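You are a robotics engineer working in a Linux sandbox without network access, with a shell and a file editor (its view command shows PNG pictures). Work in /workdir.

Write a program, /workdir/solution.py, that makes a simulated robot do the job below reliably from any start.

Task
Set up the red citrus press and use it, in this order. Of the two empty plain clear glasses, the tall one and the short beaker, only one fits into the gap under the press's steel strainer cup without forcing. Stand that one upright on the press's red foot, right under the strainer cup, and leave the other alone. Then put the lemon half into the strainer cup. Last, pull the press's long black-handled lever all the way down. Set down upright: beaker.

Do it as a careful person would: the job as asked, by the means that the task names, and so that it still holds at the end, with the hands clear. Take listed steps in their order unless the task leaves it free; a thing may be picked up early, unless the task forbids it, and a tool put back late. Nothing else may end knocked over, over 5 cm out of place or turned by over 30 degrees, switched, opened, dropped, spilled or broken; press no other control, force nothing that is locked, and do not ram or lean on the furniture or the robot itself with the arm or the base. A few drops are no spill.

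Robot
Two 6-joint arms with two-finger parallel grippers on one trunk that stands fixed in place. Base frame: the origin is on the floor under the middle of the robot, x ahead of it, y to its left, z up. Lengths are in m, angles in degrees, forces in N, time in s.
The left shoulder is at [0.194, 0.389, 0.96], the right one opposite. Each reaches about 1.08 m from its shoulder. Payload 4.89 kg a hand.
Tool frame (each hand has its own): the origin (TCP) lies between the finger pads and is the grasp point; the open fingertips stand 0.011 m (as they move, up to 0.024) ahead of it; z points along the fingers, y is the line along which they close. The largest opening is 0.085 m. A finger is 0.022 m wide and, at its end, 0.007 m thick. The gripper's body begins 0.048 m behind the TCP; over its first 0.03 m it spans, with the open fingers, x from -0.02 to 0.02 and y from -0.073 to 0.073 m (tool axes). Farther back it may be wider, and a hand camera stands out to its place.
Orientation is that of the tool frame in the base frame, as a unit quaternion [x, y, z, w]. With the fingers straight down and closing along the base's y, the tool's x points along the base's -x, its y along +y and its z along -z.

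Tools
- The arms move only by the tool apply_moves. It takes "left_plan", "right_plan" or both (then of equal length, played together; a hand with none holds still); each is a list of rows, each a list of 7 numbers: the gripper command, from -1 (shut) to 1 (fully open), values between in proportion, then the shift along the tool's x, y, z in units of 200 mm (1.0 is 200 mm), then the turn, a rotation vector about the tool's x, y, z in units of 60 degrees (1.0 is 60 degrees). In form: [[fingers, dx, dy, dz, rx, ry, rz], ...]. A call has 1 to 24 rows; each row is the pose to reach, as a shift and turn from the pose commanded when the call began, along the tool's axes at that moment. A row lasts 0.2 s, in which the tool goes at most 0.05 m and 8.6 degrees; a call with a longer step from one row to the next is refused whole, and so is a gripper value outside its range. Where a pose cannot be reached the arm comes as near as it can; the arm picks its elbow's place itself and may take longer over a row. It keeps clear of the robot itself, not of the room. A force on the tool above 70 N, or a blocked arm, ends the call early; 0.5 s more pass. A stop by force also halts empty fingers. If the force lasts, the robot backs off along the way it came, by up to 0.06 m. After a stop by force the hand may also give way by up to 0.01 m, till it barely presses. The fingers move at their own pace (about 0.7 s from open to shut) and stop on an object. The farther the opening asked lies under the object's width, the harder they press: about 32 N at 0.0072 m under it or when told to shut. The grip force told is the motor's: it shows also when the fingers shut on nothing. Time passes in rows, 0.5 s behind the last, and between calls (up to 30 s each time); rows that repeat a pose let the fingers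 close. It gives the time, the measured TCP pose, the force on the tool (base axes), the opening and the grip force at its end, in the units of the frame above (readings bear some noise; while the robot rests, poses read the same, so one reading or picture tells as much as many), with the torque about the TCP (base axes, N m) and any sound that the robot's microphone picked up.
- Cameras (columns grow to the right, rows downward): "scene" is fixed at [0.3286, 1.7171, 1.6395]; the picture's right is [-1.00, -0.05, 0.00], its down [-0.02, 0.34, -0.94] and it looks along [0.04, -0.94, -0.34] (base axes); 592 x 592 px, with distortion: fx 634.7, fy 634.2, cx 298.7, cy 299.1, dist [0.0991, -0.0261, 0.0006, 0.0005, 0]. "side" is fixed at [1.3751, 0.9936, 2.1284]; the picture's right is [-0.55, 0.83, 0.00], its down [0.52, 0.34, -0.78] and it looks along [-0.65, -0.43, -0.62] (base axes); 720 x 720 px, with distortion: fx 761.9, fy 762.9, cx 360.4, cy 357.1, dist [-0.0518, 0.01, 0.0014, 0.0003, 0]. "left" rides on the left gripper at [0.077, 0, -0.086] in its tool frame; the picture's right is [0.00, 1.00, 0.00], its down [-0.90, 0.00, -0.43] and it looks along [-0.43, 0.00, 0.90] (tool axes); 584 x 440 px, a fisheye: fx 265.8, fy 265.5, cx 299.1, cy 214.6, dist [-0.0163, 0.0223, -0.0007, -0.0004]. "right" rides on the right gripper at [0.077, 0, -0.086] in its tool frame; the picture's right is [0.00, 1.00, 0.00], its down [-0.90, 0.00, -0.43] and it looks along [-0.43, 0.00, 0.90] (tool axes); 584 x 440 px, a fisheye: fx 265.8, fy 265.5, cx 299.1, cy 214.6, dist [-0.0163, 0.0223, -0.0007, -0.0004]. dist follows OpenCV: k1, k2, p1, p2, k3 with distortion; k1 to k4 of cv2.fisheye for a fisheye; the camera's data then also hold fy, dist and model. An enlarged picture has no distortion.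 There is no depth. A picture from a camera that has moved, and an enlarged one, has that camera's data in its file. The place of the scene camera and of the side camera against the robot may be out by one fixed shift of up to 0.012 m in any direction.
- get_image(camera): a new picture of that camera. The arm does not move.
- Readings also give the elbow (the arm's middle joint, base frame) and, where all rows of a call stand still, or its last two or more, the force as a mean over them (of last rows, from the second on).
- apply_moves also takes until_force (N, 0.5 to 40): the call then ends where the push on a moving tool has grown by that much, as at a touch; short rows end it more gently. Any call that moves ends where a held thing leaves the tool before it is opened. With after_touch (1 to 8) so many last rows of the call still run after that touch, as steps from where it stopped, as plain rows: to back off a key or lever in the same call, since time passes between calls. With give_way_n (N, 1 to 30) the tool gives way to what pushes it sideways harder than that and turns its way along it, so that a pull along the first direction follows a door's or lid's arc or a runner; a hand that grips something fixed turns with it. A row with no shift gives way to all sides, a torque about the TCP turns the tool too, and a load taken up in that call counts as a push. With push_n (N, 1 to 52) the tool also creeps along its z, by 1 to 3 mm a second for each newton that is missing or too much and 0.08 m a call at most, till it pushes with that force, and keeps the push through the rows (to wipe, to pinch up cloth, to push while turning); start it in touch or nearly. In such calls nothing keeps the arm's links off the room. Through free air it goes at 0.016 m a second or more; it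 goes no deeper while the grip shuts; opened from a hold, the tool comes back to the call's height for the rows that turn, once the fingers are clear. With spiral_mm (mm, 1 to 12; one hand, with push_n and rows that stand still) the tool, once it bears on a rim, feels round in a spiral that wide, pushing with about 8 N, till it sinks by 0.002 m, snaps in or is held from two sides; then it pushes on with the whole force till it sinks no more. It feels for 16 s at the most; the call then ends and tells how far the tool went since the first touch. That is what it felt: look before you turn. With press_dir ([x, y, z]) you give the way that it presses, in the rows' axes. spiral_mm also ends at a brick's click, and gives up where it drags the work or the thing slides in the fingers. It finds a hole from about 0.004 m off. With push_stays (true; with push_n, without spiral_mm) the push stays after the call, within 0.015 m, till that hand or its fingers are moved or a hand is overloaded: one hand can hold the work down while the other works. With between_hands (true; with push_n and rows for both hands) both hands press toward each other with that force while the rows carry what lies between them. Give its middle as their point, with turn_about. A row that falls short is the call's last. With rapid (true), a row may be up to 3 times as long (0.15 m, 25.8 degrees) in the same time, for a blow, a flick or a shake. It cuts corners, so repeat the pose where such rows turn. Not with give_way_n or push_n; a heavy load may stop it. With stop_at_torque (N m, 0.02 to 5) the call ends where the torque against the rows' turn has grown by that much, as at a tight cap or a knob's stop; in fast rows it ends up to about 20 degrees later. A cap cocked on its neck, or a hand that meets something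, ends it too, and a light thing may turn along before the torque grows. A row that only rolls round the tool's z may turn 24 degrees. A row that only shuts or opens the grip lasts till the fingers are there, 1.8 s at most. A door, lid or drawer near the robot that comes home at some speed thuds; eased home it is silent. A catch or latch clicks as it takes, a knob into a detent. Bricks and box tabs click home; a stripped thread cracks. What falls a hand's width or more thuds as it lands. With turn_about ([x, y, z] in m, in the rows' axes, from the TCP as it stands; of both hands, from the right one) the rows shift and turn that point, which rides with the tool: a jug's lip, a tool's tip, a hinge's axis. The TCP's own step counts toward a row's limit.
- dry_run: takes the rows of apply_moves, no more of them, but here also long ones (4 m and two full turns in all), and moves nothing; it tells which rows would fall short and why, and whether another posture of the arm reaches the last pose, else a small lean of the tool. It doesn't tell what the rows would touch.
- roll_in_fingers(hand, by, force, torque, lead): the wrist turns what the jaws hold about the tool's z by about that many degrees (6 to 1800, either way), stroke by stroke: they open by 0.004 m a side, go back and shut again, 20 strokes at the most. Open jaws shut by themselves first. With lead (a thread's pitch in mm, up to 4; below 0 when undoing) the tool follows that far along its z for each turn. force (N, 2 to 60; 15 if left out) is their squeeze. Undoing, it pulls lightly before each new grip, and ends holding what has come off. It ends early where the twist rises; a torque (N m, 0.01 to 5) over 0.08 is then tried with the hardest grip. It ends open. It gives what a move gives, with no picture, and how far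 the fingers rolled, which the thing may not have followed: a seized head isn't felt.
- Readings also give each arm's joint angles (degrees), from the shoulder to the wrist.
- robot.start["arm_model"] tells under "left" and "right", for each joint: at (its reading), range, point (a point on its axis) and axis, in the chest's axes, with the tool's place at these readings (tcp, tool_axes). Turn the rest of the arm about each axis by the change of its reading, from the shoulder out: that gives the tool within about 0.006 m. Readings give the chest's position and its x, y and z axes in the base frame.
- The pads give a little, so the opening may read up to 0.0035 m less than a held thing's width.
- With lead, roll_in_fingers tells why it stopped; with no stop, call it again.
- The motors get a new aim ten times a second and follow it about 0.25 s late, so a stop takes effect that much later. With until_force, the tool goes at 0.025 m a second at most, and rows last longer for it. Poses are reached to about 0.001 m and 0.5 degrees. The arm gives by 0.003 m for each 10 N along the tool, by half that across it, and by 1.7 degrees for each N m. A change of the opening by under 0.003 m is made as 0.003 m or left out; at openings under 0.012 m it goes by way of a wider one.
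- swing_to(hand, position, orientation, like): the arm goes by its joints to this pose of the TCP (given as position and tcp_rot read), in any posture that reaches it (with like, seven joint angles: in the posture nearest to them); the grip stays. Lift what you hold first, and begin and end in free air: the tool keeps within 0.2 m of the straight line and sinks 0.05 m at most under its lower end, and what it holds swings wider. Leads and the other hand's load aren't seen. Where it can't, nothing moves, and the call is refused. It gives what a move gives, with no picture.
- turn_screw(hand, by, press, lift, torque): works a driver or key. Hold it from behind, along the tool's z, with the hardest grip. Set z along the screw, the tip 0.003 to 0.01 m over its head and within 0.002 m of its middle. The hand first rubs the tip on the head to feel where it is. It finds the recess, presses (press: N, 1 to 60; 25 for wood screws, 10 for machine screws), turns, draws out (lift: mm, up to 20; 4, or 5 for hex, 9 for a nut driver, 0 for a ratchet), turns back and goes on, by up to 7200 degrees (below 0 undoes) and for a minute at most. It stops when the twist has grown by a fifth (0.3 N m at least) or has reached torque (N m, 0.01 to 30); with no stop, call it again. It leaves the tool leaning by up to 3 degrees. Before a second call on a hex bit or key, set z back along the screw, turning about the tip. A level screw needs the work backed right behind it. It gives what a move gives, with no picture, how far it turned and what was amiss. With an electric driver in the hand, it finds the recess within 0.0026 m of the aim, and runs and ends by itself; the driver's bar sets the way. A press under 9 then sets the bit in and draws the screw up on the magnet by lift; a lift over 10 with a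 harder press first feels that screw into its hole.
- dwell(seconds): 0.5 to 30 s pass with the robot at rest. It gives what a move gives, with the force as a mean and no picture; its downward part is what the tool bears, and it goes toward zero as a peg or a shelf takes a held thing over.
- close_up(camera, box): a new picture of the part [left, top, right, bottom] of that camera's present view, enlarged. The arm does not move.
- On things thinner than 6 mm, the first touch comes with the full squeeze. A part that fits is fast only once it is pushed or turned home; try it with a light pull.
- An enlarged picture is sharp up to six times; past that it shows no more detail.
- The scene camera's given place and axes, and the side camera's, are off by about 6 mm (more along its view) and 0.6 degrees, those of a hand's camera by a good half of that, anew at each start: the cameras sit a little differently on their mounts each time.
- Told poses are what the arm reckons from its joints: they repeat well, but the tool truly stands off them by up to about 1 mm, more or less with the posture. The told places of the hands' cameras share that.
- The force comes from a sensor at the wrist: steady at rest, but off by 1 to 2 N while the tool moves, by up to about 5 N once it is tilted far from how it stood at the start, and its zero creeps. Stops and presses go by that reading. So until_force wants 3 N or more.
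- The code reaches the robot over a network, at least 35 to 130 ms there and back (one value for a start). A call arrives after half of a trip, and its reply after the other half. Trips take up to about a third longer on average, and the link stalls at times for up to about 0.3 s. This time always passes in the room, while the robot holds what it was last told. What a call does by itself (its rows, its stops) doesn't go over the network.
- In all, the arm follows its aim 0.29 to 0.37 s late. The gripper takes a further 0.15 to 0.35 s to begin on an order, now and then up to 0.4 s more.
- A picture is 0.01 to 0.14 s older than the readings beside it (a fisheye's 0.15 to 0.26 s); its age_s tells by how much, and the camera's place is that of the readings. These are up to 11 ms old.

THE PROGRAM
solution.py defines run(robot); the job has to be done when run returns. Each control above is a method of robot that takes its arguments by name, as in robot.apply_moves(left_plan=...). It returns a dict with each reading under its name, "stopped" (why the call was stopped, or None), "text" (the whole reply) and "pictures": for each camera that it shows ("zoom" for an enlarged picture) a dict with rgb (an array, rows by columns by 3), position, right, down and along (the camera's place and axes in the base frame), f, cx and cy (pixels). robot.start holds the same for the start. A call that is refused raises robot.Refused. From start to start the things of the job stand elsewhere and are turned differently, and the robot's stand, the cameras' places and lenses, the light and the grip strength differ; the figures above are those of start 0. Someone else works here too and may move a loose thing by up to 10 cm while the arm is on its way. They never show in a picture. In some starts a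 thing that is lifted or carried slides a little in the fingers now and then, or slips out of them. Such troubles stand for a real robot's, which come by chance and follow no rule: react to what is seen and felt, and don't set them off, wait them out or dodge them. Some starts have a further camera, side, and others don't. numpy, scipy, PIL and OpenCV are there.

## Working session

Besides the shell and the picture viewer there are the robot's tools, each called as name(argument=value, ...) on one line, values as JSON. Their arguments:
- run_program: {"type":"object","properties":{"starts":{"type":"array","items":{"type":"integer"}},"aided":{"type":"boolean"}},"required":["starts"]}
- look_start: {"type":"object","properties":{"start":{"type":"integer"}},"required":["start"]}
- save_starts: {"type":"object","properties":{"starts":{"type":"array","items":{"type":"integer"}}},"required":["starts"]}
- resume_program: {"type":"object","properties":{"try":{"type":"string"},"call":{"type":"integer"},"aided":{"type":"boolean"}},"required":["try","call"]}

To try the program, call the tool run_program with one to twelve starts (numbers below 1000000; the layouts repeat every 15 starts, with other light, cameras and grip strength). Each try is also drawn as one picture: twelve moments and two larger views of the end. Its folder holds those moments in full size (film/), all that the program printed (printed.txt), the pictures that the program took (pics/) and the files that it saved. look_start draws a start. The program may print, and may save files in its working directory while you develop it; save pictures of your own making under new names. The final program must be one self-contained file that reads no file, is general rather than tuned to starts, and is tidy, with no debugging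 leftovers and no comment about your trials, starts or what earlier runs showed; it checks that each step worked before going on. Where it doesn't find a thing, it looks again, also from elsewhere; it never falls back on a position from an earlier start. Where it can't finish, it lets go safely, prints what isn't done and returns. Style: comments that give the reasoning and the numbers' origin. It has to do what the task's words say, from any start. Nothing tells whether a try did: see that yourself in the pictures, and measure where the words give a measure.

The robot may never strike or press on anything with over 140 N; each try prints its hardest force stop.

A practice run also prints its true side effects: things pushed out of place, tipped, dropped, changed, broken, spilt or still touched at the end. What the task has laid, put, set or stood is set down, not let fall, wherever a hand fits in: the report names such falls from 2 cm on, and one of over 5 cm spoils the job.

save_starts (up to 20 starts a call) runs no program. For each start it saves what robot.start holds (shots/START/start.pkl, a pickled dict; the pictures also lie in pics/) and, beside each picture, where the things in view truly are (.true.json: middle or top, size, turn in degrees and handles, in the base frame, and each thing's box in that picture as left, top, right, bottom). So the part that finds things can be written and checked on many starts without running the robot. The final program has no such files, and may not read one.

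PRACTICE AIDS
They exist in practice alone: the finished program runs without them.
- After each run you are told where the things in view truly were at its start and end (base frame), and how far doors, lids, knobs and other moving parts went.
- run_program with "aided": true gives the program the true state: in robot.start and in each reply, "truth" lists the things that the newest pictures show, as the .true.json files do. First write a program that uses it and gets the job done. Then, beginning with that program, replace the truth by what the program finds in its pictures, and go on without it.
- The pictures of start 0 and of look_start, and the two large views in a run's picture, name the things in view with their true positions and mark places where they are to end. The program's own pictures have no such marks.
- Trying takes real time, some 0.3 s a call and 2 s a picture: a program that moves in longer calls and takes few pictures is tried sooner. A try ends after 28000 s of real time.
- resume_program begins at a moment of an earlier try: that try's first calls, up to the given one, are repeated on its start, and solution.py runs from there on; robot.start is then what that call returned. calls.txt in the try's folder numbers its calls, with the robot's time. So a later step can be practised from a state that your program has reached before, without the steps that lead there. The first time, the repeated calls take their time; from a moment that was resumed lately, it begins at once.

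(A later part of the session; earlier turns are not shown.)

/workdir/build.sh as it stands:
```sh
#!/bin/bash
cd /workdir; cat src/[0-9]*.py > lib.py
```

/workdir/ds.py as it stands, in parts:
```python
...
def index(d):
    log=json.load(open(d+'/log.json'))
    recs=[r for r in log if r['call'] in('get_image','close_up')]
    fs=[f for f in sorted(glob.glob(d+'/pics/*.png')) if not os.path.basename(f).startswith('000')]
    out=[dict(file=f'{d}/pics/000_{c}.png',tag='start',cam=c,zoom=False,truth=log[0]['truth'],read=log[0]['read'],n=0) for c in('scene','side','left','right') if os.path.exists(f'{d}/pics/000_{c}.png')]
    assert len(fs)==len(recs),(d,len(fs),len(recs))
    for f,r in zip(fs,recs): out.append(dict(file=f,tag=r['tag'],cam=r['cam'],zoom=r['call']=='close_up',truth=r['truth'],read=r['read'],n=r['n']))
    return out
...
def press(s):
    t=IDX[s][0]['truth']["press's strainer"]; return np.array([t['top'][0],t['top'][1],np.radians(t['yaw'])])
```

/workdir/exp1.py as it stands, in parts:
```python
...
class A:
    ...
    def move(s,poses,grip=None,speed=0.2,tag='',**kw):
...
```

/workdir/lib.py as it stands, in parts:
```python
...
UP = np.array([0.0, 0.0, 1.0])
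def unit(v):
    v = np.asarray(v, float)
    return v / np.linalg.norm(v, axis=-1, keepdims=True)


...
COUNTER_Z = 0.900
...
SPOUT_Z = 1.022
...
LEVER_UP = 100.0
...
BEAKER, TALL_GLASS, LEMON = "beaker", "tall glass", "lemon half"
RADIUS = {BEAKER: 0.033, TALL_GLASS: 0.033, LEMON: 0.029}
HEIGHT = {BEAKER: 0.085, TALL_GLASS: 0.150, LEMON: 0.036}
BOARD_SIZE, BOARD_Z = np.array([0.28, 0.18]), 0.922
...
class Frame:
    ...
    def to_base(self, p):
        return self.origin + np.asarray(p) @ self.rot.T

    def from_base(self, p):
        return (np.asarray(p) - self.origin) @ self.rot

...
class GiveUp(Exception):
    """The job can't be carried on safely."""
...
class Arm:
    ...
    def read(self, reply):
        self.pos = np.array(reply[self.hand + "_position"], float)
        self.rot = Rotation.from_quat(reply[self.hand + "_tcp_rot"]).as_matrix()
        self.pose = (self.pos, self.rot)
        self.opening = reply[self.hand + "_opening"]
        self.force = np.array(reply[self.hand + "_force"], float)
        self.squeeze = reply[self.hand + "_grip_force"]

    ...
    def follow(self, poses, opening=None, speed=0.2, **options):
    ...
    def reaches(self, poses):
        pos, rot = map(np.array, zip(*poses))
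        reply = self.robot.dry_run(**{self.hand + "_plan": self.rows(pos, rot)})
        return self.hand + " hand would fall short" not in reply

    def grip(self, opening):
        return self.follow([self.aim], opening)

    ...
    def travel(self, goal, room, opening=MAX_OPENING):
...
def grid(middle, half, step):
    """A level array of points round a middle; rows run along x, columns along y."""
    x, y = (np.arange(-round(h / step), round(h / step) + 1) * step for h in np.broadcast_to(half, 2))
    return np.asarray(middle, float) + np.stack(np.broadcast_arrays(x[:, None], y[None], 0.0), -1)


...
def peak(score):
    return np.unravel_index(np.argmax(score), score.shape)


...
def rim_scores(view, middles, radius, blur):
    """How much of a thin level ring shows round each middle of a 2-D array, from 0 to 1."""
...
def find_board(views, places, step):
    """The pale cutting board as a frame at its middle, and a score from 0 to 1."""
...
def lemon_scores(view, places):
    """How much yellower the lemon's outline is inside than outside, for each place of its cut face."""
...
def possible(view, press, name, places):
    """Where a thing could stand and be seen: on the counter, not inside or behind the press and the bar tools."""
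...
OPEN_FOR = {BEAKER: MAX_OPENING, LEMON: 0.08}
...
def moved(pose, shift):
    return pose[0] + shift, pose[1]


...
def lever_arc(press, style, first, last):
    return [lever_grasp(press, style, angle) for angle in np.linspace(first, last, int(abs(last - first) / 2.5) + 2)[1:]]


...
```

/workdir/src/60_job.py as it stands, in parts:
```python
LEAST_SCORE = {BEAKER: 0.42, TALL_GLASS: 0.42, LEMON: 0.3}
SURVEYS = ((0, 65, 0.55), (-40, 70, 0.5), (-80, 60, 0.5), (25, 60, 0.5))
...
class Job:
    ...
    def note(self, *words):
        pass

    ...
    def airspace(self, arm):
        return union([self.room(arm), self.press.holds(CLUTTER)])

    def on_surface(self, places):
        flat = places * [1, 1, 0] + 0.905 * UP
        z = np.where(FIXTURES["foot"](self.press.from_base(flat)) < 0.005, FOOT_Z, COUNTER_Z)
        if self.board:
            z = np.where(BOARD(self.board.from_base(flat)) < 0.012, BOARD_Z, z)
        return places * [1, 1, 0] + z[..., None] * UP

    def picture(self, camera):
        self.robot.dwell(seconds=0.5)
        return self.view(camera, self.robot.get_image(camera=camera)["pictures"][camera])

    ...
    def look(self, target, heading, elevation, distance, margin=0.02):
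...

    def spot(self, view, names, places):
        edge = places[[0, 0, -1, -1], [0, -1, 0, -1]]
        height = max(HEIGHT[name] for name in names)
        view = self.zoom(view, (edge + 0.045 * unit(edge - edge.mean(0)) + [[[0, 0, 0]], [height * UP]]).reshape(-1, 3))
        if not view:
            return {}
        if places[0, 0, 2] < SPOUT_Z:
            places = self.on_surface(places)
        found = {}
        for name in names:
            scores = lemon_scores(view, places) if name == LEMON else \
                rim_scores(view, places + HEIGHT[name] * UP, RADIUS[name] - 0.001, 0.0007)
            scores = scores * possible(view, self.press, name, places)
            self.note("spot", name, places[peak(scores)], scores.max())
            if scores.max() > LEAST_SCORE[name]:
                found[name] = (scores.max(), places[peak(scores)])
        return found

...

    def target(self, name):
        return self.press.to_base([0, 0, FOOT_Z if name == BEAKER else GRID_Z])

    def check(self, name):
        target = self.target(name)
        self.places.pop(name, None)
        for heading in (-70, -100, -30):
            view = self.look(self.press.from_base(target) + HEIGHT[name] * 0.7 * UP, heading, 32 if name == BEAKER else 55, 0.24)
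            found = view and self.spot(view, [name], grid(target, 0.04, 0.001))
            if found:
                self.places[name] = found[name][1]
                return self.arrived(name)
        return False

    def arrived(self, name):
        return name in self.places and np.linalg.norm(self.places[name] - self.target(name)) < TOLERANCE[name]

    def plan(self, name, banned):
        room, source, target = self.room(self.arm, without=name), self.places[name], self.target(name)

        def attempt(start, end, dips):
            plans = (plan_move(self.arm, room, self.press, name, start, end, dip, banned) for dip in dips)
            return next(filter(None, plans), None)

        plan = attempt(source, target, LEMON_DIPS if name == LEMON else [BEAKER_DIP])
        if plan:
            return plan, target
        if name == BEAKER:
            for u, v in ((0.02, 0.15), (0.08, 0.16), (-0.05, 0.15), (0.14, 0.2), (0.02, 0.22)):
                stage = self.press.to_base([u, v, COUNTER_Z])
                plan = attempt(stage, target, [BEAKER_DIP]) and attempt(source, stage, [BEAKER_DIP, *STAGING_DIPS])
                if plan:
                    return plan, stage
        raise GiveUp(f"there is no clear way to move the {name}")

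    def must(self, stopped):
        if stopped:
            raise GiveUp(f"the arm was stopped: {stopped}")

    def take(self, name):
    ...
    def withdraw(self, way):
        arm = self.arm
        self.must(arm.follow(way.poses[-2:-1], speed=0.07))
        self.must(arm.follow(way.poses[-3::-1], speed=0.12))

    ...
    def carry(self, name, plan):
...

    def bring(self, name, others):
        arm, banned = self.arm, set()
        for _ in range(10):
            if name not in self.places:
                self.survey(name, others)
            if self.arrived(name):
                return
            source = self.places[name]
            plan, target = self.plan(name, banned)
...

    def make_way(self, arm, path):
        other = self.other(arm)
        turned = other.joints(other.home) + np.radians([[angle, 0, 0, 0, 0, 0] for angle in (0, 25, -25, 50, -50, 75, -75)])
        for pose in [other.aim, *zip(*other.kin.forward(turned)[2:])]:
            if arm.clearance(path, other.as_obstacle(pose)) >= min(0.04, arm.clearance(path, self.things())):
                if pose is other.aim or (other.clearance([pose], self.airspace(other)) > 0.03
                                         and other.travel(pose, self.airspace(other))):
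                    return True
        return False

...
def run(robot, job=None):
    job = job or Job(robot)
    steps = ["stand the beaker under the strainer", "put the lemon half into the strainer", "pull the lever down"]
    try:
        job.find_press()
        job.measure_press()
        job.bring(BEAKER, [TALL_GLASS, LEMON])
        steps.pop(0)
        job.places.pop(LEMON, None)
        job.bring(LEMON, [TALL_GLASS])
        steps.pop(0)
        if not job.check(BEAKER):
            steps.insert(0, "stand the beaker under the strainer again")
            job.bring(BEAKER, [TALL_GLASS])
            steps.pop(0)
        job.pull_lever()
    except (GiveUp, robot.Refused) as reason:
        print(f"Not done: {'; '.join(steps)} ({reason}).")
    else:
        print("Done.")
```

```bash
cd /workdir
python3 - <<'E'
p='src/60_job.py'; s=open(p).read()
old=s[s.index("    def spot(self"):s.index("    def target(self")]
new='''    def zoom_on(self, view, places, height):
        edge = places[[0, 0, -1, -1], [0, -1, 0, -1]]
        edge = edge + 0.045 * unit(edge - edge.mean(0))
        return self.zoom(view, np.concatenate([edge, edge + height * UP]))

    def scores(self, view, name, places):
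        if not view:
            return np.zeros(places.shape[:2])
        scores = lemon_scores(view, places) if name == LEMON else \\
            rim_scores(view, places + HEIGHT[name] * UP, RADIUS[name] - 0.001, 0.0007)
        return scores * possible(view, self.press, name, places)

    def spot(self, view, name, near, reach):
        places = grid(near, reach, 0.001)
        if near[2] < SPOUT_Z:
            places = self.on_surface(places)
        scores = self.scores(self.zoom_on(view, places, HEIGHT[name]), name, places)
        self.note("spot", name, places[peak(scores)], scores.max())
        return places[peak(scores)] if scores.max() > LEAST_SCORE[name] else None

    def seek_lemon(self, view, tiles):
        if self.board:
            halves = [self.board.to_base(grid([u, 0, BOARD_Z], 0.07, 0.002)) for u in (-0.055, 0.055)]
            tiles = tiles + [(places, self.zoom_on(view, places, HEIGHT[LEMON])) for places in halves]
        hints = []
        for places, zoom in tiles:
            scores = self.scores(zoom, LEMON, places)
            if scores.max() > 0.08:
                hints.append((scores.max(), places[peak(scores)]))
        for score, hint in sorted(hints, key=lambda hint: -hint[0])[:4]:
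            self.note("hint", hint, score)
            place = self.spot(view, LEMON, hint, 0.025)
            if place is not None:
                self.places[LEMON] = place
                return

    def survey(self):
        self.places = {name: place for name, place in self.places.items() if self.arrived(name)}
        rims = {name: [] for name in (BEAKER, TALL_GLASS) if name not in self.places}
        area = self.press.to_base(grid([0.17, 0.15, COUNTER_Z], (0.27, 0.38), 0.002))
        tiles = [np.s_[a:a + 136, b:b + 127] for a in (0, 135) for b in (0, 127, 254)]
        for sight in itertools.islice(self.surveys, len(SURVEYS)):
            view = self.look((0.1, 0.22, 0.95), *sight)
            if not view:
                continue
            board, score = find_board([view], grid(self.press.to_base([0.15, 0.25, 0]), 0.45, 0.004), 0.004)
            self.note("board", self.press.from_base(board.origin), np.degrees(board.yaw - self.press.yaw), score)
            if score > 0.5:
                self.board = board
            places = self.on_surface(area)
            zooms = [self.zoom_on(view, area[tile], HEIGHT[TALL_GLASS]) for tile in tiles]
            for name, maps in rims.items():
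                scores = np.zeros(area.shape[:2])
                for tile, zoom in zip(tiles, zooms):
                    scores[tile] = self.scores(zoom, name, places[tile])
                maps.append(cv2.GaussianBlur(cv2.dilate(scores, np.ones((3, 3))), (0, 0), 0.7))
                agreed = np.sort(maps, axis=0)[-2] if len(maps) > 1 else 0 * scores
                self.note("rim", name, places[peak(agreed)], agreed.max(), "other",
                          (agreed * (np.linalg.norm(places - places[peak(agreed)], axis=-1) > 0.02)).max(), "single", scores.max())
                if agreed.max() > LEAST_SCORE[name]:
                    self.places[name] = places[peak(agreed)]
            if LEMON not in self.places:
                self.seek_lemon(view, [(places[tile], zoom) for tile, zoom in zip(tiles, zooms)])
            if self.board and len(self.places) == 3:
                return

'''
s=s.replace(old,new)
s=s.replace("""            found = view and self.spot(view, [name], grid(target, 0.04, 0.001))
            if found:
                self.places[name] = found[name][1]
""","""            place = view and self.spot(view, name, target, 0.04)
            if place is not None:
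                self.places[name] = place
""")
old=s[s.index("    def bring(self"):s.index("    def make_way(self")]
new='''    def move(self, name, plan, target):
        arm, source = self.arm, self.places[name]
        top, hover, near, grasp = plan.pick.poses
        if not (arm.travel(top, self.airspace(arm), OPEN_FOR[name])
                and arm.reaches([hover, near, grasp, *plan.carry, *plan.put.poses[::-1]])):
            self.note("banned")
            return False
        del self.places[name]
        stopped = arm.follow([hover], speed=0.1, until_force=None)
        seen = None if stopped else self.spot(self.picture(arm.hand), name, source, 0.03)
        if seen is None or np.linalg.norm(seen - source) > 0.005:
            self.note("moved", seen)
            if seen is not None:
                self.places[name] = seen
            self.must(arm.follow([top]))
            return True
        near, grasp, lifted = (moved(pose, seen - source) for pose in (near, grasp, plan.carry[0]))
        if arm.follow([near, grasp], speed=0.06, until_force=8) or not self.take(name):
            self.note("missed")
            arm.grip(OPEN_FOR[name])
            self.withdraw(plan.pick)
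            return True
        workable = self.carry(name, plan._replace(carry=[lifted, *plan.carry[1:]]))
        if np.allclose(target, self.target(name)):
            self.check(name)
        return workable

    def bring(self, name):
        banned, trouble = set(), "it was lost or moved again and again"
        for _ in range(10):
            if name not in self.places:
                self.survey()
            if self.arrived(name):
                return
            if name not in self.places:
                trouble = "it is nowhere to be seen"
                self.check(name)
                continue
            plan, target = self.plan(name, banned)
            if not plan:
                trouble = "there is no clear way to move it"
                del self.places[name]
                continue
            self.note("plan", name, plan.pick.heading, plan.put.heading, len(plan.carry), target)
            if not self.move(name, plan, target):
                banned.add((plan.pick.heading, plan.put.heading))
        if not self.arrived(name):
            raise GiveUp(f"the {name} is not in its place: {trouble}")

'''
new=new.replace(", until_force=None","")
s=s.replace(old,new)
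s=s.replace("""        raise GiveUp(f"there is no clear way to move the {name}")
""","""        return None, None
""")
s=s.replace("job.bring(BEAKER, [TALL_GLASS, LEMON])","job.bring(BEAKER)").replace("job.bring(LEMON, [TALL_GLASS])","job.bring(LEMON)").replace("job.bring(BEAKER, [TALL_GLASS])","job.bring(BEAKER)")
s=s.replace("""        stopped = arm.follow(lever_arc(self.press, style, LEVER_UP, 12), speed=0.08) or \\
            arm.follow(lever_arc(self.press, style, 12, 4), speed=0.015)
""","""        stopped = arm.follow(lever_arc(self.press, style, LEVER_UP, 12), speed=0.08) or \\
            arm.follow(lever_arc(self.press, style, 12, 7), speed=0.02) or \\
            arm.follow(lever_arc(self.press, style, 7, 4), speed=0.004)
""")
open(p,'w').write(s)
E
./build.sh; cat > rep.py <<'E'
"""Short report of a run's logs: python3 rep.py 015 [starts]"""
import sys,glob,re,json,numpy as np
for d in sorted(glob.glob(f'/workdir/runs/{sys.argv[1]}_start*'),key=lambda d:int(d.split('start')[-1])):
    s=int(d.split('start')[-1])
    if sys.argv[2:] and str(s) not in sys.argv[2:]: continue
    L=open(d+'/log.txt').read().split('\n'); N=[l[5:] for l in L if l.startswith('   #')]
    f=lambda l,k=-1: float(l.split()[k])
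    rim=[l for l in N if l.startswith('rim') and f(l,-5)>0]
    out=[f'{s}({s%15})']
    for n in('beaker','tall'):
        r=[l for l in rim if n in l]; out.append(n[0]+':'+','.join(f'{f(l,-5):.2f}/{f(l,-3):.2f}' for l in r[:3]))
    out.append('L:'+','.join(f'{f(l):.2f}' for l in N if l.startswith('spot lemon'))[:60])
    out.append('B:'+','.join(f'{f(l):.2f}' for l in N if l.startswith('spot beaker'))[:40])
    out+= [l.split()[0] if not l.startswith('carry') else 'LOST' if 'left the tool' in l else l[:60] for l in N if l.startswith(('moved','missed','banned','carry'))]
    out+= [l[6:].replace(' ','') for l in N if l.startswith('lever')]+['%.0fN'%f(l,1) for l in N if l.startswith('pressed')]
    out.append('thuds %d'%sum('thud' in l for l in L))
    out+=[l[:80] for l in L if l.startswith('REFUSED')]
    print(*out)
E
```

```text
(no output)
```

run_program(starts=[1,2,3,4,5,6,7,8,9,10,11,14], aided=true)

```text
start 1: the program crashed; ended at 68 s after 66 calls; force stops 0; side effects: none; picture: runs/015_start1/film.png
truly, at the start (base frame, m): juice beaker middle [0.662, 0.078, 0.943], turned 159.0 degrees; foot of the press top [0.7, -0.09, 0.912], turned 0.0 degrees; lemon half middle [0.893, 0.403, 0.94], turned 91.0 degrees; press's strainer top [0.7, -0.09, 1.075], turned 0.0 degrees; press lever middle [0.7, -0.201, 1.298], turned to 100.0 degrees (shut 100.0, open 0.0); syrup pump middle [0.865, -0.101, 1.094], slid to -0.0 (shut 0.0, open 0.013)
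truly, at the end (base frame, m): juice beaker middle [0.7, -0.09, 0.955], turned 158.0 degrees; foot of the press top [0.7, -0.09, 0.912], turned 0.0 degrees; lemon half middle [0.893, 0.403, 0.94], turned 91.0 degrees; press's strainer top [0.7, -0.09, 1.075], turned 0.0 degrees; press lever middle [0.7, -0.201, 1.298], turned to 100.0 degrees (shut 100.0, open 0.0); syrup pump middle [0.865, -0.101, 1.094], slid to -0.0 (shut 0.0, open 0.013); sugar syrup bottle middle [0.865, -0.12, 0.981], turned 180.0 degrees; lid middle [0.99, -0.09, 1.066], turned 170.0 degrees; lemon juice bottle middle [0.99, -0.09, 0.986], turned 170.0 degrees; lid middle [1.015, -0.235, 1.136], turned 175.0 degrees; gin bottle middle [1.015, -0.235, 1.021], turned 175.0 degrees; wooden board middle [0.852, 0.335, 0.911], turned 3.0 degrees
truly, parts that move: press lever turns from 100 (shut) to 0 (open) degrees: 100 at the start, 100 to 100 on the way, 100 at the end; syrup pump slides from 0 (shut) to 13 (open) mm: -0 at the start, -0 to -0 on the way, -0 at the end; top bar drawer unit drawer slides from 0 (shut) to 475 (open) mm: 0 at the start, 0 to 0 on the way, 0 at the end
Traceback (most recent call last):
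  File "solution.py", line 9, in run
    lib.run(robot,J(robot))
    ~~~~~~~^^^^^^^^^^^^^^^^
  File "/workdir/lib.py", line 1117, in run
    job.bring(LEMON)
    ~~~~~~~~~^^^^^^^
  File "/workdir/lib.py", line 1028, in bring
    self.survey()
    ~~~~~~~~~~~^^
  File "/workdir/lib.py", line 877, in survey
    self.places = {name: place for name, place in self.places.items() if self.arrived(name)}
                                                                         ~~~~~~~~~~~~^^^^^^
  File "/workdir/lib.py", line 921, in arrived
    return name in self.places and np.linalg.norm(self.places[name] - self.target(name)) < TOLERANCE[name]
                                                                                           ~~~~~~~~~^^^^^^
KeyError: 'tall glass'

start 2: the program crashed; ended at 43 s after 44 calls; force stops 0; side effects: none; picture: runs/015_start2/film.png
truly, at the start (base frame, m): juice beaker middle [0.829, 0.139, 0.943], turned 98.0 degrees; foot of the press top [0.65, 0.01, 0.912], turned 0.0 degrees; lemon half middle [0.75, 0.398, 0.94], turned -31.0 degrees; press's strainer top [0.65, 0.01, 1.075], turned 0.0 degrees; press lever middle [0.65, -0.101, 1.298], turned to 100.0 degrees (shut 100.0, open 0.0); wooden board middle [0.75, 0.398, 0.911], turned 3.0 degrees; syrup pump middle [0.815, -0.001, 1.094], slid to -0.0 (shut 0.0, open 0.013)
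truly, at the end (base frame, m): juice beaker middle [0.872, 0.167, 0.943], turned 98.0 degrees; foot of the press top [0.65, 0.01, 0.912], turned 0.0 degrees; lemon half middle [0.75, 0.398, 0.94], turned -31.0 degrees; press's strainer top [0.65, 0.01, 1.075], turned 0.0 degrees; press lever middle [0.65, -0.101, 1.298], turned to 100.0 degrees (shut 100.0, open 0.0); syrup pump middle [0.815, -0.001, 1.094], slid to -0.0 (shut 0.0, open 0.013); lid middle [0.94, 0.01, 1.066], turned 170.0 degrees; sugar syrup bottle middle [0.815, -0.02, 0.981], turned 180.0 degrees; lemon juice bottle middle [0.94, 0.01, 0.986], turned 170.0 degrees; tall glass middle [0.96, 0.363, 0.975], turned 0.0 degrees; wooden board middle [0.75, 0.398, 0.911], turned 3.0 degrees; lid middle [0.965, -0.135, 1.136], turned 175.0 degrees; gin bottle middle [0.965, -0.135, 1.021], turned 175.0 degrees; coil strainer middle [1.099, 0.078, 0.916], turned 68.0 degrees; lid middle [1.075, -0.135, 1.116], turned -174.0 degrees; blackberry liqueur bottle middle [1.075, -0.135, 1.011], turned -174.0 degrees
truly, parts that move: press lever turns from 100 (shut) to 0 (open) degrees: 100 at the start, 100 to 100 on the way, 100 at the end; syrup pump slides from 0 (shut) to 13 (open) mm: -0 at the start, -0 to -0 on the way, -0 at the end
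Traceback (most recent call last):
  File "solution.py", line 9, in run
    lib.run(robot,J(robot))
    ~~~~~~~^^^^^^^^^^^^^^^^
  File "/workdir/lib.py", line 1114, in run
    job.bring(BEAKER)
    ~~~~~~~~~^^^^^^^^
  File "/workdir/lib.py", line 1028, in bring
    self.survey()
    ~~~~~~~~~~~^^
  File "/workdir/lib.py", line 877, in survey
    self.places = {name: place for name, place in self.places.items() if self.arrived(name)}
                                                                         ~~~~~~~~~~~~^^^^^^
  File "/workdir/lib.py", line 921, in arrived
    return name in self.places and np.linalg.norm(self.places[name] - self.target(name)) < TOLERANCE[name]
                                                                                           ~~~~~~~~~^^^^^^
KeyError: 'tall glass'

start 3: the program crashed; ended at 65 s after 57 calls; force stops 0; side effects: none; picture: runs/015_start3/film.png
truly, at the start (base frame, m): juice beaker middle [0.748, 0.181, 0.943], turned -13.0 degrees; foot of the press top [0.65, 0.01, 0.912], turned 0.0 degrees; lemon half middle [0.88, 0.448, 0.94], turned 108.0 degrees; press's strainer top [0.65, 0.01, 1.075], turned 0.0 degrees; press lever middle [0.65, -0.101, 1.298], turned to 100.0 degrees (shut 100.0, open 0.0); syrup pump middle [0.815, -0.001, 1.094], slid to -0.0 (shut 0.0, open 0.013)
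truly, at the end (base frame, m): juice beaker middle [0.649, 0.01, 0.955], turned -14.0 degrees; foot of the press top [0.65, 0.01, 0.912], turned 0.0 degrees; lemon half middle [0.88, 0.448, 0.94], turned 108.0 degrees; press's strainer top [0.65, 0.01, 1.075], turned 0.0 degrees; press lever middle [0.65, -0.101, 1.298], turned to 100.0 degrees (shut 100.0, open 0.0); syrup pump middle [0.815, -0.001, 1.094], slid to -0.0 (shut 0.0, open 0.013); sugar syrup bottle middle [0.815, -0.02, 0.981], turned 180.0 degrees; lid middle [0.94, 0.01, 1.066], turned 170.0 degrees; lemon juice bottle middle [0.94, 0.01, 0.986], turned 170.0 degrees; lid middle [0.965, -0.135, 1.136], turned 175.0 degrees; gin bottle middle [0.965, -0.135, 1.021], turned 175.0 degrees
truly, parts that move: press lever turns from 100 (shut) to 0 (open) degrees: 100 at the start, 100 to 100 on the way, 100 at the end; syrup pump slides from 0 (shut) to 13 (open) mm: -0 at the start, -0 to -0 on the way, -0 at the end; top bar drawer unit drawer slides from 0 (shut) to 475 (open) mm: 0 at the start, 0 to 0 on the way, 0 at the end; second bar drawer unit drawer slides from 0 (shut) to 475 (open) mm: 0 at the start, 0 to 0 on the way, 0 at the end
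Traceback (most recent call last):
  File "solution.py", line 9, in run
    lib.run(robot,J(robot))
    ~~~~~~~^^^^^^^^^^^^^^^^
  File "/workdir/lib.py", line 1117, in run
    job.bring(LEMON)
    ~~~~~~~~~^^^^^^^
  File "/workdir/lib.py", line 1028, in bring
    self.survey()
    ~~~~~~~~~~~^^
  File "/workdir/lib.py", line 877, in survey
    self.places = {name: place for name, place in self.places.items() if self.arrived(name)}
                                                                         ~~~~~~~~~~~~^^^^^^
  File "/workdir/lib.py", line 921, in arrived
    return name in self.places and np.linalg.norm(self.places[name] - self.target(name)) < TOLERANCE[name]
                                                                                           ~~~~~~~~~^^^^^^
KeyError: 'tall glass'

start 4: the program crashed; ended at 63 s after 57 calls; force stops 0; side effects: none; picture: runs/015_start4/film.png
truly, at the start (base frame, m): juice beaker middle [0.853, 0.213, 0.943], turned -144.0 degrees; foot of the press top [0.7, 0.01, 0.912], turned 0.0 degrees; lemon half middle [0.821, 0.374, 0.94], turned 14.0 degrees; press's strainer top [0.7, 0.01, 1.075], turned 0.0 degrees; press lever middle [0.7, -0.101, 1.298], turned to 100.0 degrees (shut 100.0, open 0.0)
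truly, at the end (base frame, m): juice beaker middle [0.701, 0.01, 0.955], turned -144.0 degrees; foot of the press top [0.7, 0.01, 0.912], turned 0.0 degrees; lemon half middle [0.821, 0.374, 0.94], turned 14.0 degrees; press's strainer top [0.7, 0.01, 1.075], turned 0.0 degrees; press lever middle [0.7, -0.101, 1.298], turned to 100.0 degrees (shut 100.0, open 0.0); syrup pump middle [0.865, -0.001, 1.094], slid to -0.0 (shut 0.0, open 0.013); sugar syrup bottle middle [0.865, -0.02, 0.981], turned 180.0 degrees; lid middle [0.99, 0.01, 1.066], turned 170.0 degrees; lemon juice bottle middle [0.99, 0.01, 0.986], turned 170.0 degrees; lid middle [1.015, -0.135, 1.136], turned 175.0 degrees; gin bottle middle [1.015, -0.135, 1.021], turned 175.0 degrees
truly, parts that move: press lever turns from 100 (shut) to 0 (open) degrees: 100 at the start, 100 to 100 on the way, 100 at the end; syrup pump slides from 0 (shut) to 13 (open) mm: -0 at the start, -0 to -0 on the way, -0 at the end
Traceback (most recent call last):
  File "solution.py", line 9, in run
    lib.run(robot,J(robot))
    ~~~~~~~^^^^^^^^^^^^^^^^
  File "/workdir/lib.py", line 1117, in run
    job.bring(LEMON)
    ~~~~~~~~~^^^^^^^
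  File "/workdir/lib.py", line 1028, in bring
    self.survey()
    ~~~~~~~~~~~^^
  File "/workdir/lib.py", line 877, in survey
    self.places = {name: place for name, place in self.places.items() if self.arrived(name)}
                                                                         ~~~~~~~~~~~~^^^^^^
  File "/workdir/lib.py", line 921, in arrived
    return name in self.places and np.linalg.norm(self.places[name] - self.target(name)) < TOLERANCE[name]
                                                                                           ~~~~~~~~~^^^^^^
KeyError: 'tall glass'

start 5: the program crashed; ended at 62 s after 57 calls; force stops 0; side effects: none; picture: runs/015_start5/film.png
truly, at the start (base frame, m): juice beaker middle [0.852, 0.072, 0.943], turned 65.0 degrees; foot of the press top [0.7, -0.04, 0.912], turned 0.0 degrees; lemon half middle [0.786, 0.334, 0.94], turned -60.0 degrees; press's strainer top [0.7, -0.04, 1.075], turned 0.0 degrees; press lever middle [0.7, -0.151, 1.298], turned to 100.0 degrees (shut 100.0, open 0.0); syrup pump middle [0.865, -0.051, 1.094], slid to -0.0 (shut 0.0, open 0.013)
truly, at the end (base frame, m): juice beaker middle [0.699, -0.04, 0.955], turned 65.0 degrees; foot of the press top [0.7, -0.04, 0.912], turned 0.0 degrees; lemon half middle [0.786, 0.334, 0.94], turned -60.0 degrees; press's strainer top [0.7, -0.04, 1.075], turned 0.0 degrees; press lever middle [0.7, -0.151, 1.298], turned to 100.0 degrees (shut 100.0, open 0.0); syrup pump middle [0.865, -0.051, 1.094], slid to -0.0 (shut 0.0, open 0.013); sugar syrup bottle middle [0.865, -0.07, 0.981], turned 180.0 degrees; lid middle [0.99, -0.04, 1.066], turned 170.0 degrees; lemon juice bottle middle [0.99, -0.04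, 0.986], turned 170.0 degrees; lid middle [1.015, -0.185, 1.136], turned 175.0 degrees; gin bottle middle [1.015, -0.185, 1.021], turned 175.0 degrees; wooden board middle [0.841, 0.385, 0.911], turned 3.0 degrees
truly, parts that move: press lever turns from 100 (shut) to 0 (open) degrees: 100 at the start, 100 to 100 on the way, 100 at the end; syrup pump slides from 0 (shut) to 13 (open) mm: -0 at the start, -0 to -0 on the way, -0 at the end
Traceback (most recent call last):
  File "solution.py", line 9, in run
    lib.run(robot,J(robot))
    ~~~~~~~^^^^^^^^^^^^^^^^
  File "/workdir/lib.py", line 1117, in run
    job.bring(LEMON)
    ~~~~~~~~~^^^^^^^
  File "/workdir/lib.py", line 1028, in bring
    self.survey()
    ~~~~~~~~~~~^^
  File "/workdir/lib.py", line 877, in survey
    self.places = {name: place for name, place in self.places.items() if self.arrived(name)}
                                                                         ~~~~~~~~~~~~^^^^^^
  File "/workdir/lib.py", line 921, in arrived
    return name in self.places and np.linalg.norm(self.places[name] - self.target(name)) < TOLERANCE[name]
                                                                                           ~~~~~~~~~^^^^^^
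KeyError: 'tall glass'

start 6: the program crashed; ended at 63 s after 57 calls; force stops 0; side effects: none; picture: runs/015_start6/film.png
truly, at the start (base frame, m): juice beaker middle [0.751, 0.088, 0.943], turned 46.0 degrees; foot of the press top [0.65, -0.04, 0.912], turned 0.0 degrees; lemon half middle [0.815, 0.242, 0.94], turned 67.0 degrees; press's strainer top [0.65, -0.04, 1.075], turned 0.0 degrees; press lever middle [0.65, -0.151, 1.298], turned to 100.0 degrees (shut 100.0, open 0.0); wooden board middle [0.75, 0.284, 0.911], turned 3.0 degrees; syrup pump middle [0.815, -0.051, 1.094], slid to -0.0 (shut 0.0, open 0.013)
truly, at the end (base frame, m): juice beaker middle [0.651, -0.04, 0.955], turned 46.0 degrees; foot of the press top [0.65, -0.04, 0.912], turned 0.0 degrees; lemon half middle [0.815, 0.242, 0.94], turned 67.0 degrees; press's strainer top [0.65, -0.04, 1.075], turned 0.0 degrees; press lever middle [0.65, -0.151, 1.298], turned to 100.0 degrees (shut 100.0, open 0.0); syrup pump middle [0.815, -0.051, 1.094], slid to -0.0 (shut 0.0, open 0.013); sugar syrup bottle middle [0.815, -0.07, 0.981], turned 180.0 degrees; lid middle [0.94, -0.04, 1.066], turned 170.0 degrees; wooden board middle [0.75, 0.284, 0.911], turned 3.0 degrees; lemon juice bottle middle [0.94, -0.04, 0.986], turned 170.0 degrees; lid middle [0.965, -0.185, 1.136], turned 175.0 degrees; gin bottle middle [0.965, -0.185, 1.021], turned 175.0 degrees; tall glass middle [0.96, 0.249, 0.975], turned 0.0 degrees
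truly, parts that move: press lever turns from 100 (shut) to 0 (open) degrees: 100 at the start, 100 to 100 on the way, 100 at the end; syrup pump slides from 0 (shut) to 13 (open) mm: -0 at the start, -0 to -0 on the way, -0 at the end
Traceback (most recent call last):
  File "solution.py", line 9, in run
    lib.run(robot,J(robot))
    ~~~~~~~^^^^^^^^^^^^^^^^
  File "/workdir/lib.py", line 1117, in run
    job.bring(LEMON)
    ~~~~~~~~~^^^^^^^
  File "/workdir/lib.py", line 1028, in bring
    self.survey()
    ~~~~~~~~~~~^^
  File "/workdir/lib.py", line 877, in survey
    self.places = {name: place for name, place in self.places.items() if self.arrived(name)}
                                                                         ~~~~~~~~~~~~^^^^^^
  File "/workdir/lib.py", line 921, in arrived
    return name in self.places and np.linalg.norm(self.places[name] - self.target(name)) < TOLERANCE[name]
                                                                                           ~~~~~~~~~^^^^^^
KeyError: 'tall glass'

start 7: the program ran to its end; ended at 66 s after 81 calls; force stops 0; side effects: none; picture: runs/015_start7/film.png
truly, at the start (base frame, m): juice beaker middle [0.363, 0.561, 0.943], turned 179.0 degrees; foot of the press top [0.523, 0.396, 0.912], turned 45.0 degrees; lemon half middle [0.286, 0.803, 0.94], turned 57.0 degrees; press's strainer top [0.523, 0.396, 1.075], turned 45.0 degrees; press lever middle [0.601, 0.318, 1.298], turned to 100.0 degrees (shut 100.0, open 0.0)
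truly, at the end (base frame, m): juice beaker middle [0.363, 0.561, 0.943], turned 179.0 degrees; foot of the press top [0.523, 0.396, 0.912], turned 45.0 degrees; lemon half middle [0.286, 0.803, 0.94], turned 57.0 degrees; press's strainer top [0.523, 0.396, 1.075], turned 45.0 degrees; press lever middle [0.601, 0.318, 1.298], turned to 100.0 degrees (shut 100.0, open 0.0); wooden board middle [0.243, 0.717, 0.911], turned 48.0 degrees; tall glass middle [0.416, 0.841, 0.975], turned 45.0 degrees; sugar syrup bottle middle [0.661, 0.491, 0.981], turned -135.0 degrees; syrup pump middle [0.648, 0.505, 1.094], slid to -0.0 (shut 0.0, open 0.013); lemon juice bottle middle [0.728, 0.601, 0.986], turned -145.0 degrees; top bar drawer unit drawer middle [0.53, 0.82, 0.777], slid to 0.0 (shut 0.0, open 0.475); lid middle [0.728, 0.601, 1.066], turned -145.0 degrees
truly, parts that move: press lever turns from 100 (shut) to 0 (open) degrees: 100 at the start, 100 to 100 on the way, 100 at the end; syrup pump slides from 0 (shut) to 13 (open) mm: -0 at the start, -0 to -0 on the way, -0 at the end; top bar drawer unit drawer slides from 0 (shut) to 475 (open) mm: 0 at the start, 0 to 0 on the way, 0 at the end
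Not done: stand the beaker under the strainer; put the lemon half into the strainer; pull the lever down (the arm was stopped: it fell short of its aim).

start 8: the program crashed; ended at 69 s after 66 calls; force stops 0; side effects: none; picture: runs/015_start8/film.png
truly, at the start (base frame, m): juice beaker middle [0.777, 0.04, 0.943], turned 10.0 degrees; foot of the press top [0.65, -0.09, 0.912], turned 0.0 degrees; lemon half middle [0.82, 0.355, 0.94], turned 73.0 degrees; press's strainer top [0.65, -0.09, 1.075], turned 0.0 degrees; press lever middle [0.65, -0.201, 1.298], turned to 100.0 degrees (shut 100.0, open 0.0); syrup pump middle [0.815, -0.101, 1.094], slid to -0.0 (shut 0.0, open 0.013); wooden board middle [0.75, 0.389, 0.911], turned 3.0 degrees; sugar syrup bottle middle [0.815, -0.12, 0.981], turned 180.0 degrees
truly, at the end (base frame, m): juice beaker middle [0.65, -0.091, 0.955], turned 10.0 degrees; foot of the press top [0.65, -0.09, 0.912], turned 0.0 degrees; lemon half middle [0.82, 0.355, 0.94], turned 73.0 degrees; press's strainer top [0.65, -0.09, 1.075], turned 0.0 degrees; press lever middle [0.65, -0.201, 1.298], turned to 100.0 degrees (shut 100.0, open 0.0); syrup pump middle [0.815, -0.101, 1.094], slid to -0.0 (shut 0.0, open 0.013); sugar syrup bottle middle [0.815, -0.12, 0.981], turned 180.0 degrees; lid middle [0.94, -0.09, 1.066], turned 170.0 degrees; lemon juice bottle middle [0.94, -0.09, 0.986], turned 170.0 degrees; lid middle [0.965, -0.235, 1.136], turned 175.0 degrees; gin bottle middle [0.965, -0.235, 1.021], turned 175.0 degrees
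truly, parts that move: press lever turns from 100 (shut) to 0 (open) degrees: 100 at the start, 100 to 100 on the way, 100 at the end; syrup pump slides from 0 (shut) to 13 (open) mm: -0 at the start, -0 to -0 on the way, -0 at the end; top bar drawer unit drawer slides from 0 (shut) to 475 (open) mm: 0 at the start, 0 to 0 on the way, 0 at the end; second bar drawer unit drawer slides from 0 (shut) to 475 (open) mm: 0 at the start, 0 to 0 on the way, 0 at the end
Traceback (most recent call last):
  File "solution.py", line 9, in run
    lib.run(robot,J(robot))
    ~~~~~~~^^^^^^^^^^^^^^^^
  File "/workdir/lib.py", line 1117, in run
    job.bring(LEMON)
    ~~~~~~~~~^^^^^^^
  File "/workdir/lib.py", line 1028, in bring
    self.survey()
    ~~~~~~~~~~~^^
  File "/workdir/lib.py", line 877, in survey
    self.places = {name: place for name, place in self.places.items() if self.arrived(name)}
                                                                         ~~~~~~~~~~~~^^^^^^
  File "/workdir/lib.py", line 921, in arrived
    return name in self.places and np.linalg.norm(self.places[name] - self.target(name)) < TOLERANCE[name]
                                                                                           ~~~~~~~~~^^^^^^
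KeyError: 'tall glass'

start 9: the program crashed; ended at 39 s after 44 calls; force stops 0; side effects: none; picture: runs/015_start9/film.png
truly, at the start (base frame, m): juice beaker middle [0.809, 0.105, 0.943], turned -110.0 degrees; foot of the press top [0.7, -0.09, 0.912], turned 0.0 degrees; lemon half middle [1.031, 0.326, 0.94], turned -18.0 degrees; press's strainer top [0.7, -0.09, 1.075], turned 0.0 degrees; press lever middle [0.7, -0.201, 1.298], turned to 100.0 degrees (shut 100.0, open 0.0); syrup pump middle [0.865, -0.101, 1.094], slid to -0.0 (shut 0.0, open 0.013)
truly, at the end (base frame, m): juice beaker middle [0.78, 0.158, 0.943], turned -110.0 degrees; foot of the press top [0.7, -0.09, 0.912], turned 0.0 degrees; lemon half middle [1.031, 0.326, 0.94], turned -18.0 degrees; press's strainer top [0.7, -0.09, 1.075], turned 0.0 degrees; press lever middle [0.7, -0.201, 1.298], turned to 100.0 degrees (shut 100.0, open 0.0); syrup pump middle [0.865, -0.101, 1.094], slid to -0.0 (shut 0.0, open 0.013); sugar syrup bottle middle [0.865, -0.12, 0.981], turned 180.0 degrees; lid middle [0.99, -0.09, 1.066], turned 170.0 degrees; wooden board middle [0.918, 0.335, 0.911], turned 3.0 degrees; lemon juice bottle middle [0.99, -0.09, 0.986], turned 170.0 degrees; top bar drawer unit drawer middle [1.005, 0.205, 0.777], slid to 0.0 (shut 0.0, open 0.475); tall glass middle [1.128, 0.3, 0.975], turned 0.0 degrees; lid middle [1.015, -0.235, 1.136], turned 175.0 degrees; coil strainer middle [1.149, -0.022, 0.916], turned 68.0 degrees; gin bottle middle [1.015, -0.235, 1.021], turned 175.0 degrees
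truly, parts that move: press lever turns from 100 (shut) to 0 (open) degrees: 100 at the start, 100 to 100 on the way, 100 at the end; syrup pump slides from 0 (shut) to 13 (open) mm: -0 at the start, -0 to -0 on the way, -0 at the end; top bar drawer unit drawer slides from 0 (shut) to 475 (open) mm: 0 at the start, 0 to 0 on the way, 0 at the end
Traceback (most recent call last):
  File "solution.py", line 9, in run
    lib.run(robot,J(robot))
    ~~~~~~~^^^^^^^^^^^^^^^^
  File "/workdir/lib.py", line 1114, in run
    job.bring(BEAKER)
    ~~~~~~~~~^^^^^^^^
  File "/workdir/lib.py", line 1028, in bring
    self.survey()
    ~~~~~~~~~~~^^
  File "/workdir/lib.py", line 877, in survey
    self.places = {name: place for name, place in self.places.items() if self.arrived(name)}
                                                                         ~~~~~~~~~~~~^^^^^^
  File "/workdir/lib.py", line 921, in arrived
    return name in self.places and np.linalg.norm(self.places[name] - self.target(name)) < TOLERANCE[name]
                                                                                           ~~~~~~~~~^^^^^^
KeyError: 'tall glass'

start 10: the program crashed; ended at 65 s after 57 calls; force stops 0; side effects: none; picture: runs/015_start10/film.png
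truly, at the start (base frame, m): juice beaker middle [0.842, 0.185, 0.943], turned -130.0 degrees; foot of the press top [0.7, -0.04, 0.912], turned 0.0 degrees; lemon half middle [0.793, 0.375, 0.94], turned 145.0 degrees; press's strainer top [0.7, -0.04, 1.075], turned 0.0 degrees; press lever middle [0.7, -0.151, 1.298], turned to 100.0 degrees (shut 100.0, open 0.0); syrup pump middle [0.865, -0.051, 1.094], slid to -0.0 (shut 0.0, open 0.013)
truly, at the end (base frame, m): juice beaker middle [0.7, -0.04, 0.955], turned -130.0 degrees; foot of the press top [0.7, -0.04, 0.912], turned 0.0 degrees; lemon half middle [0.793, 0.375, 0.94], turned 145.0 degrees; press's strainer top [0.7, -0.04, 1.075], turned 0.0 degrees; press lever middle [0.7, -0.151, 1.298], turned to 100.0 degrees (shut 100.0, open 0.0); syrup pump middle [0.865, -0.051, 1.094], slid to -0.0 (shut 0.0, open 0.013); sugar syrup bottle middle [0.865, -0.07, 0.981], turned 180.0 degrees; lid middle [0.99, -0.04, 1.066], turned 170.0 degrees; lemon juice bottle middle [0.99, -0.04, 0.986], turned 170.0 degrees; lid middle [1.015, -0.185, 1.136], turned 175.0 degrees; gin bottle middle [1.015, -0.185, 1.021], turned 175.0 degrees
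truly, parts that move: press lever turns from 100 (shut) to 0 (open) degrees: 100 at the start, 100 to 100 on the way, 100 at the end; syrup pump slides from 0 (shut) to 13 (open) mm: -0 at the start, -0 to -0 on the way, -0 at the end; top bar drawer unit drawer slides from 0 (shut) to 475 (open) mm: 0 at the start, 0 to 0 on the way, 0 at the end
Traceback (most recent call last):
  File "solution.py", line 9, in run
    lib.run(robot,J(robot))
    ~~~~~~~^^^^^^^^^^^^^^^^
  File "/workdir/lib.py", line 1117, in run
    job.bring(LEMON)
    ~~~~~~~~~^^^^^^^
  File "/workdir/lib.py", line 1028, in bring
    self.survey()
    ~~~~~~~~~~~^^
  File "/workdir/lib.py", line 877, in survey
    self.places = {name: place for name, place in self.places.items() if self.arrived(name)}
                                                                         ~~~~~~~~~~~~^^^^^^
  File "/workdir/lib.py", line 921, in arrived
    return name in self.places and np.linalg.norm(self.places[name] - self.target(name)) < TOLERANCE[name]
                                                                                           ~~~~~~~~~^^^^^^
KeyError: 'tall glass'

start 11: the program crashed; ended at 71 s after 58 calls; force stops 0; side effects: none; picture: runs/015_start11/film.png
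truly, at the start (base frame, m): juice beaker middle [0.866, 0.16, 0.943], turned -160.0 degrees; foot of the press top [0.65, -0.04, 0.912], turned 0.0 degrees; lemon half middle [0.835, 0.367, 0.94], turned 166.0 degrees; press's strainer top [0.65, -0.04, 1.075], turned 0.0 degrees; press lever middle [0.65, -0.151, 1.298], turned to 100.0 degrees (shut 100.0, open 0.0); wooden board middle [0.75, 0.343, 0.911], turned 3.0 degrees; syrup pump middle [0.815, -0.051, 1.094], slid to -0.0 (shut 0.0, open 0.013)
truly, at the end (base frame, m): juice beaker middle [0.649, -0.041, 0.955], turned -164.0 degrees; foot of the press top [0.65, -0.04, 0.912], turned 0.0 degrees; lemon half middle [0.835, 0.367, 0.94], turned 166.0 degrees; press's strainer top [0.65, -0.04, 1.075], turned 0.0 degrees; press lever middle [0.65, -0.151, 1.298], turned to 100.0 degrees (shut 100.0, open 0.0); syrup pump middle [0.815, -0.051, 1.094], slid to -0.0 (shut 0.0, open 0.013); sugar syrup bottle middle [0.815, -0.07, 0.981], turned 180.0 degrees; lid middle [0.94, -0.04, 1.066], turned 170.0 degrees; lemon juice bottle middle [0.94, -0.04, 0.986], turned 170.0 degrees; wooden board middle [0.75, 0.343, 0.911], turned 3.0 degrees; lid middle [0.965, -0.185, 1.136], turned 175.0 degrees; gin bottle middle [0.965, -0.185, 1.021], turned 175.0 degrees
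truly, parts that move: press lever turns from 100 (shut) to 0 (open) degrees: 100 at the start, 100 to 100 on the way, 100 at the end; syrup pump slides from 0 (shut) to 13 (open) mm: -0 at the start, -0 to -0 on the way, -0 at the end; top bar drawer unit drawer slides from 0 (shut) to 475 (open) mm: 0 at the start, 0 to 0 on the way, 0 at the end; second bar drawer unit drawer slides from 0 (shut) to 475 (open) mm: 0 at the start, 0 to 0 on the way, 0 at the end
Traceback (most recent call last):
  File "solution.py", line 9, in run
    lib.run(robot,J(robot))
    ~~~~~~~^^^^^^^^^^^^^^^^
  File "/workdir/lib.py", line 1117, in run
    job.bring(LEMON)
    ~~~~~~~~~^^^^^^^
  File "/workdir/lib.py", line 1028, in bring
    self.survey()
    ~~~~~~~~~~~^^
  File "/workdir/lib.py", line 877, in survey
    self.places = {name: place for name, place in self.places.items() if self.arrived(name)}
                                                                         ~~~~~~~~~~~~^^^^^^
  File "/workdir/lib.py", line 921, in arrived
    return name in self.places and np.linalg.norm(self.places[name] - self.target(name)) < TOLERANCE[name]
                                                                                           ~~~~~~~~~^^^^^^
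KeyError: 'tall glass'

start 14: the program crashed; ended at 62 s after 53 calls; force stops 0; side effects: none; picture: runs/015_start14/film.png
truly, at the start (base frame, m): juice beaker middle [0.926, 0.075, 0.943], turned 139.0 degrees; foot of the press top [0.7, -0.09, 0.912], turned 0.0 degrees; lemon half middle [0.784, 0.232, 0.94], turned -53.0 degrees; press's strainer top [0.7, -0.09, 1.075], turned 0.0 degrees; press lever middle [0.7, -0.201, 1.298], turned to 100.0 degrees (shut 100.0, open 0.0); syrup pump middle [0.865, -0.101, 1.094], slid to -0.0 (shut 0.0, open 0.013); wooden board middle [0.8, 0.249, 0.911], turned 3.0 degrees
truly, at the end (base frame, m): juice beaker middle [0.721, 0.059, 0.943], turned 138.0 degrees; foot of the press top [0.7, -0.09, 0.912], turned 0.0 degrees; lemon half middle [0.784, 0.232, 0.94], turned -53.0 degrees; press's strainer top [0.7, -0.09, 1.075], turned 0.0 degrees; press lever middle [0.7, -0.201, 1.298], turned to 100.0 degrees (shut 100.0, open 0.0); syrup pump middle [0.865, -0.101, 1.094], slid to -0.0 (shut 0.0, open 0.013); wooden board middle [0.8, 0.249, 0.911], turned 3.0 degrees; sugar syrup bottle middle [0.865, -0.12, 0.981], turned 180.0 degrees; lid middle [0.99, -0.09, 1.066], turned 170.0 degrees; lemon juice bottle middle [0.99, -0.09, 0.986], turned 170.0 degrees; tall glass middle [1.01, 0.214, 0.975], turned 0.0 degrees; lid middle [1.015, -0.235, 1.136], turned 175.0 degrees
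truly, parts that move: press lever turns from 100 (shut) to 0 (open) degrees: 100 at the start, 100 to 100 on the way, 100 at the end; syrup pump slides from 0 (shut) to 13 (open) mm: -0 at the start, -0 to -0 on the way, -0 at the end
Traceback (most recent call last):
  File "solution.py", line 9, in run
    lib.run(robot,J(robot))
    ~~~~~~~^^^^^^^^^^^^^^^^
  File "/workdir/lib.py", line 1114, in run
    job.bring(BEAKER)
    ~~~~~~~~~^^^^^^^^
  File "/workdir/lib.py", line 1028, in bring
    self.survey()
    ~~~~~~~~~~~^^
  File "/workdir/lib.py", line 877, in survey
    self.places = {name: place for name, place in self.places.items() if self.arrived(name)}
                                                                         ~~~~~~~~~~~~^^^^^^
  File "/workdir/lib.py", line 921, in arrived
    return name in self.places and np.linalg.norm(self.places[name] - self.target(name)) < TOLERANCE[name]
                                                                                           ~~~~~~~~~^^^^^^
KeyError: 'tall glass'
```

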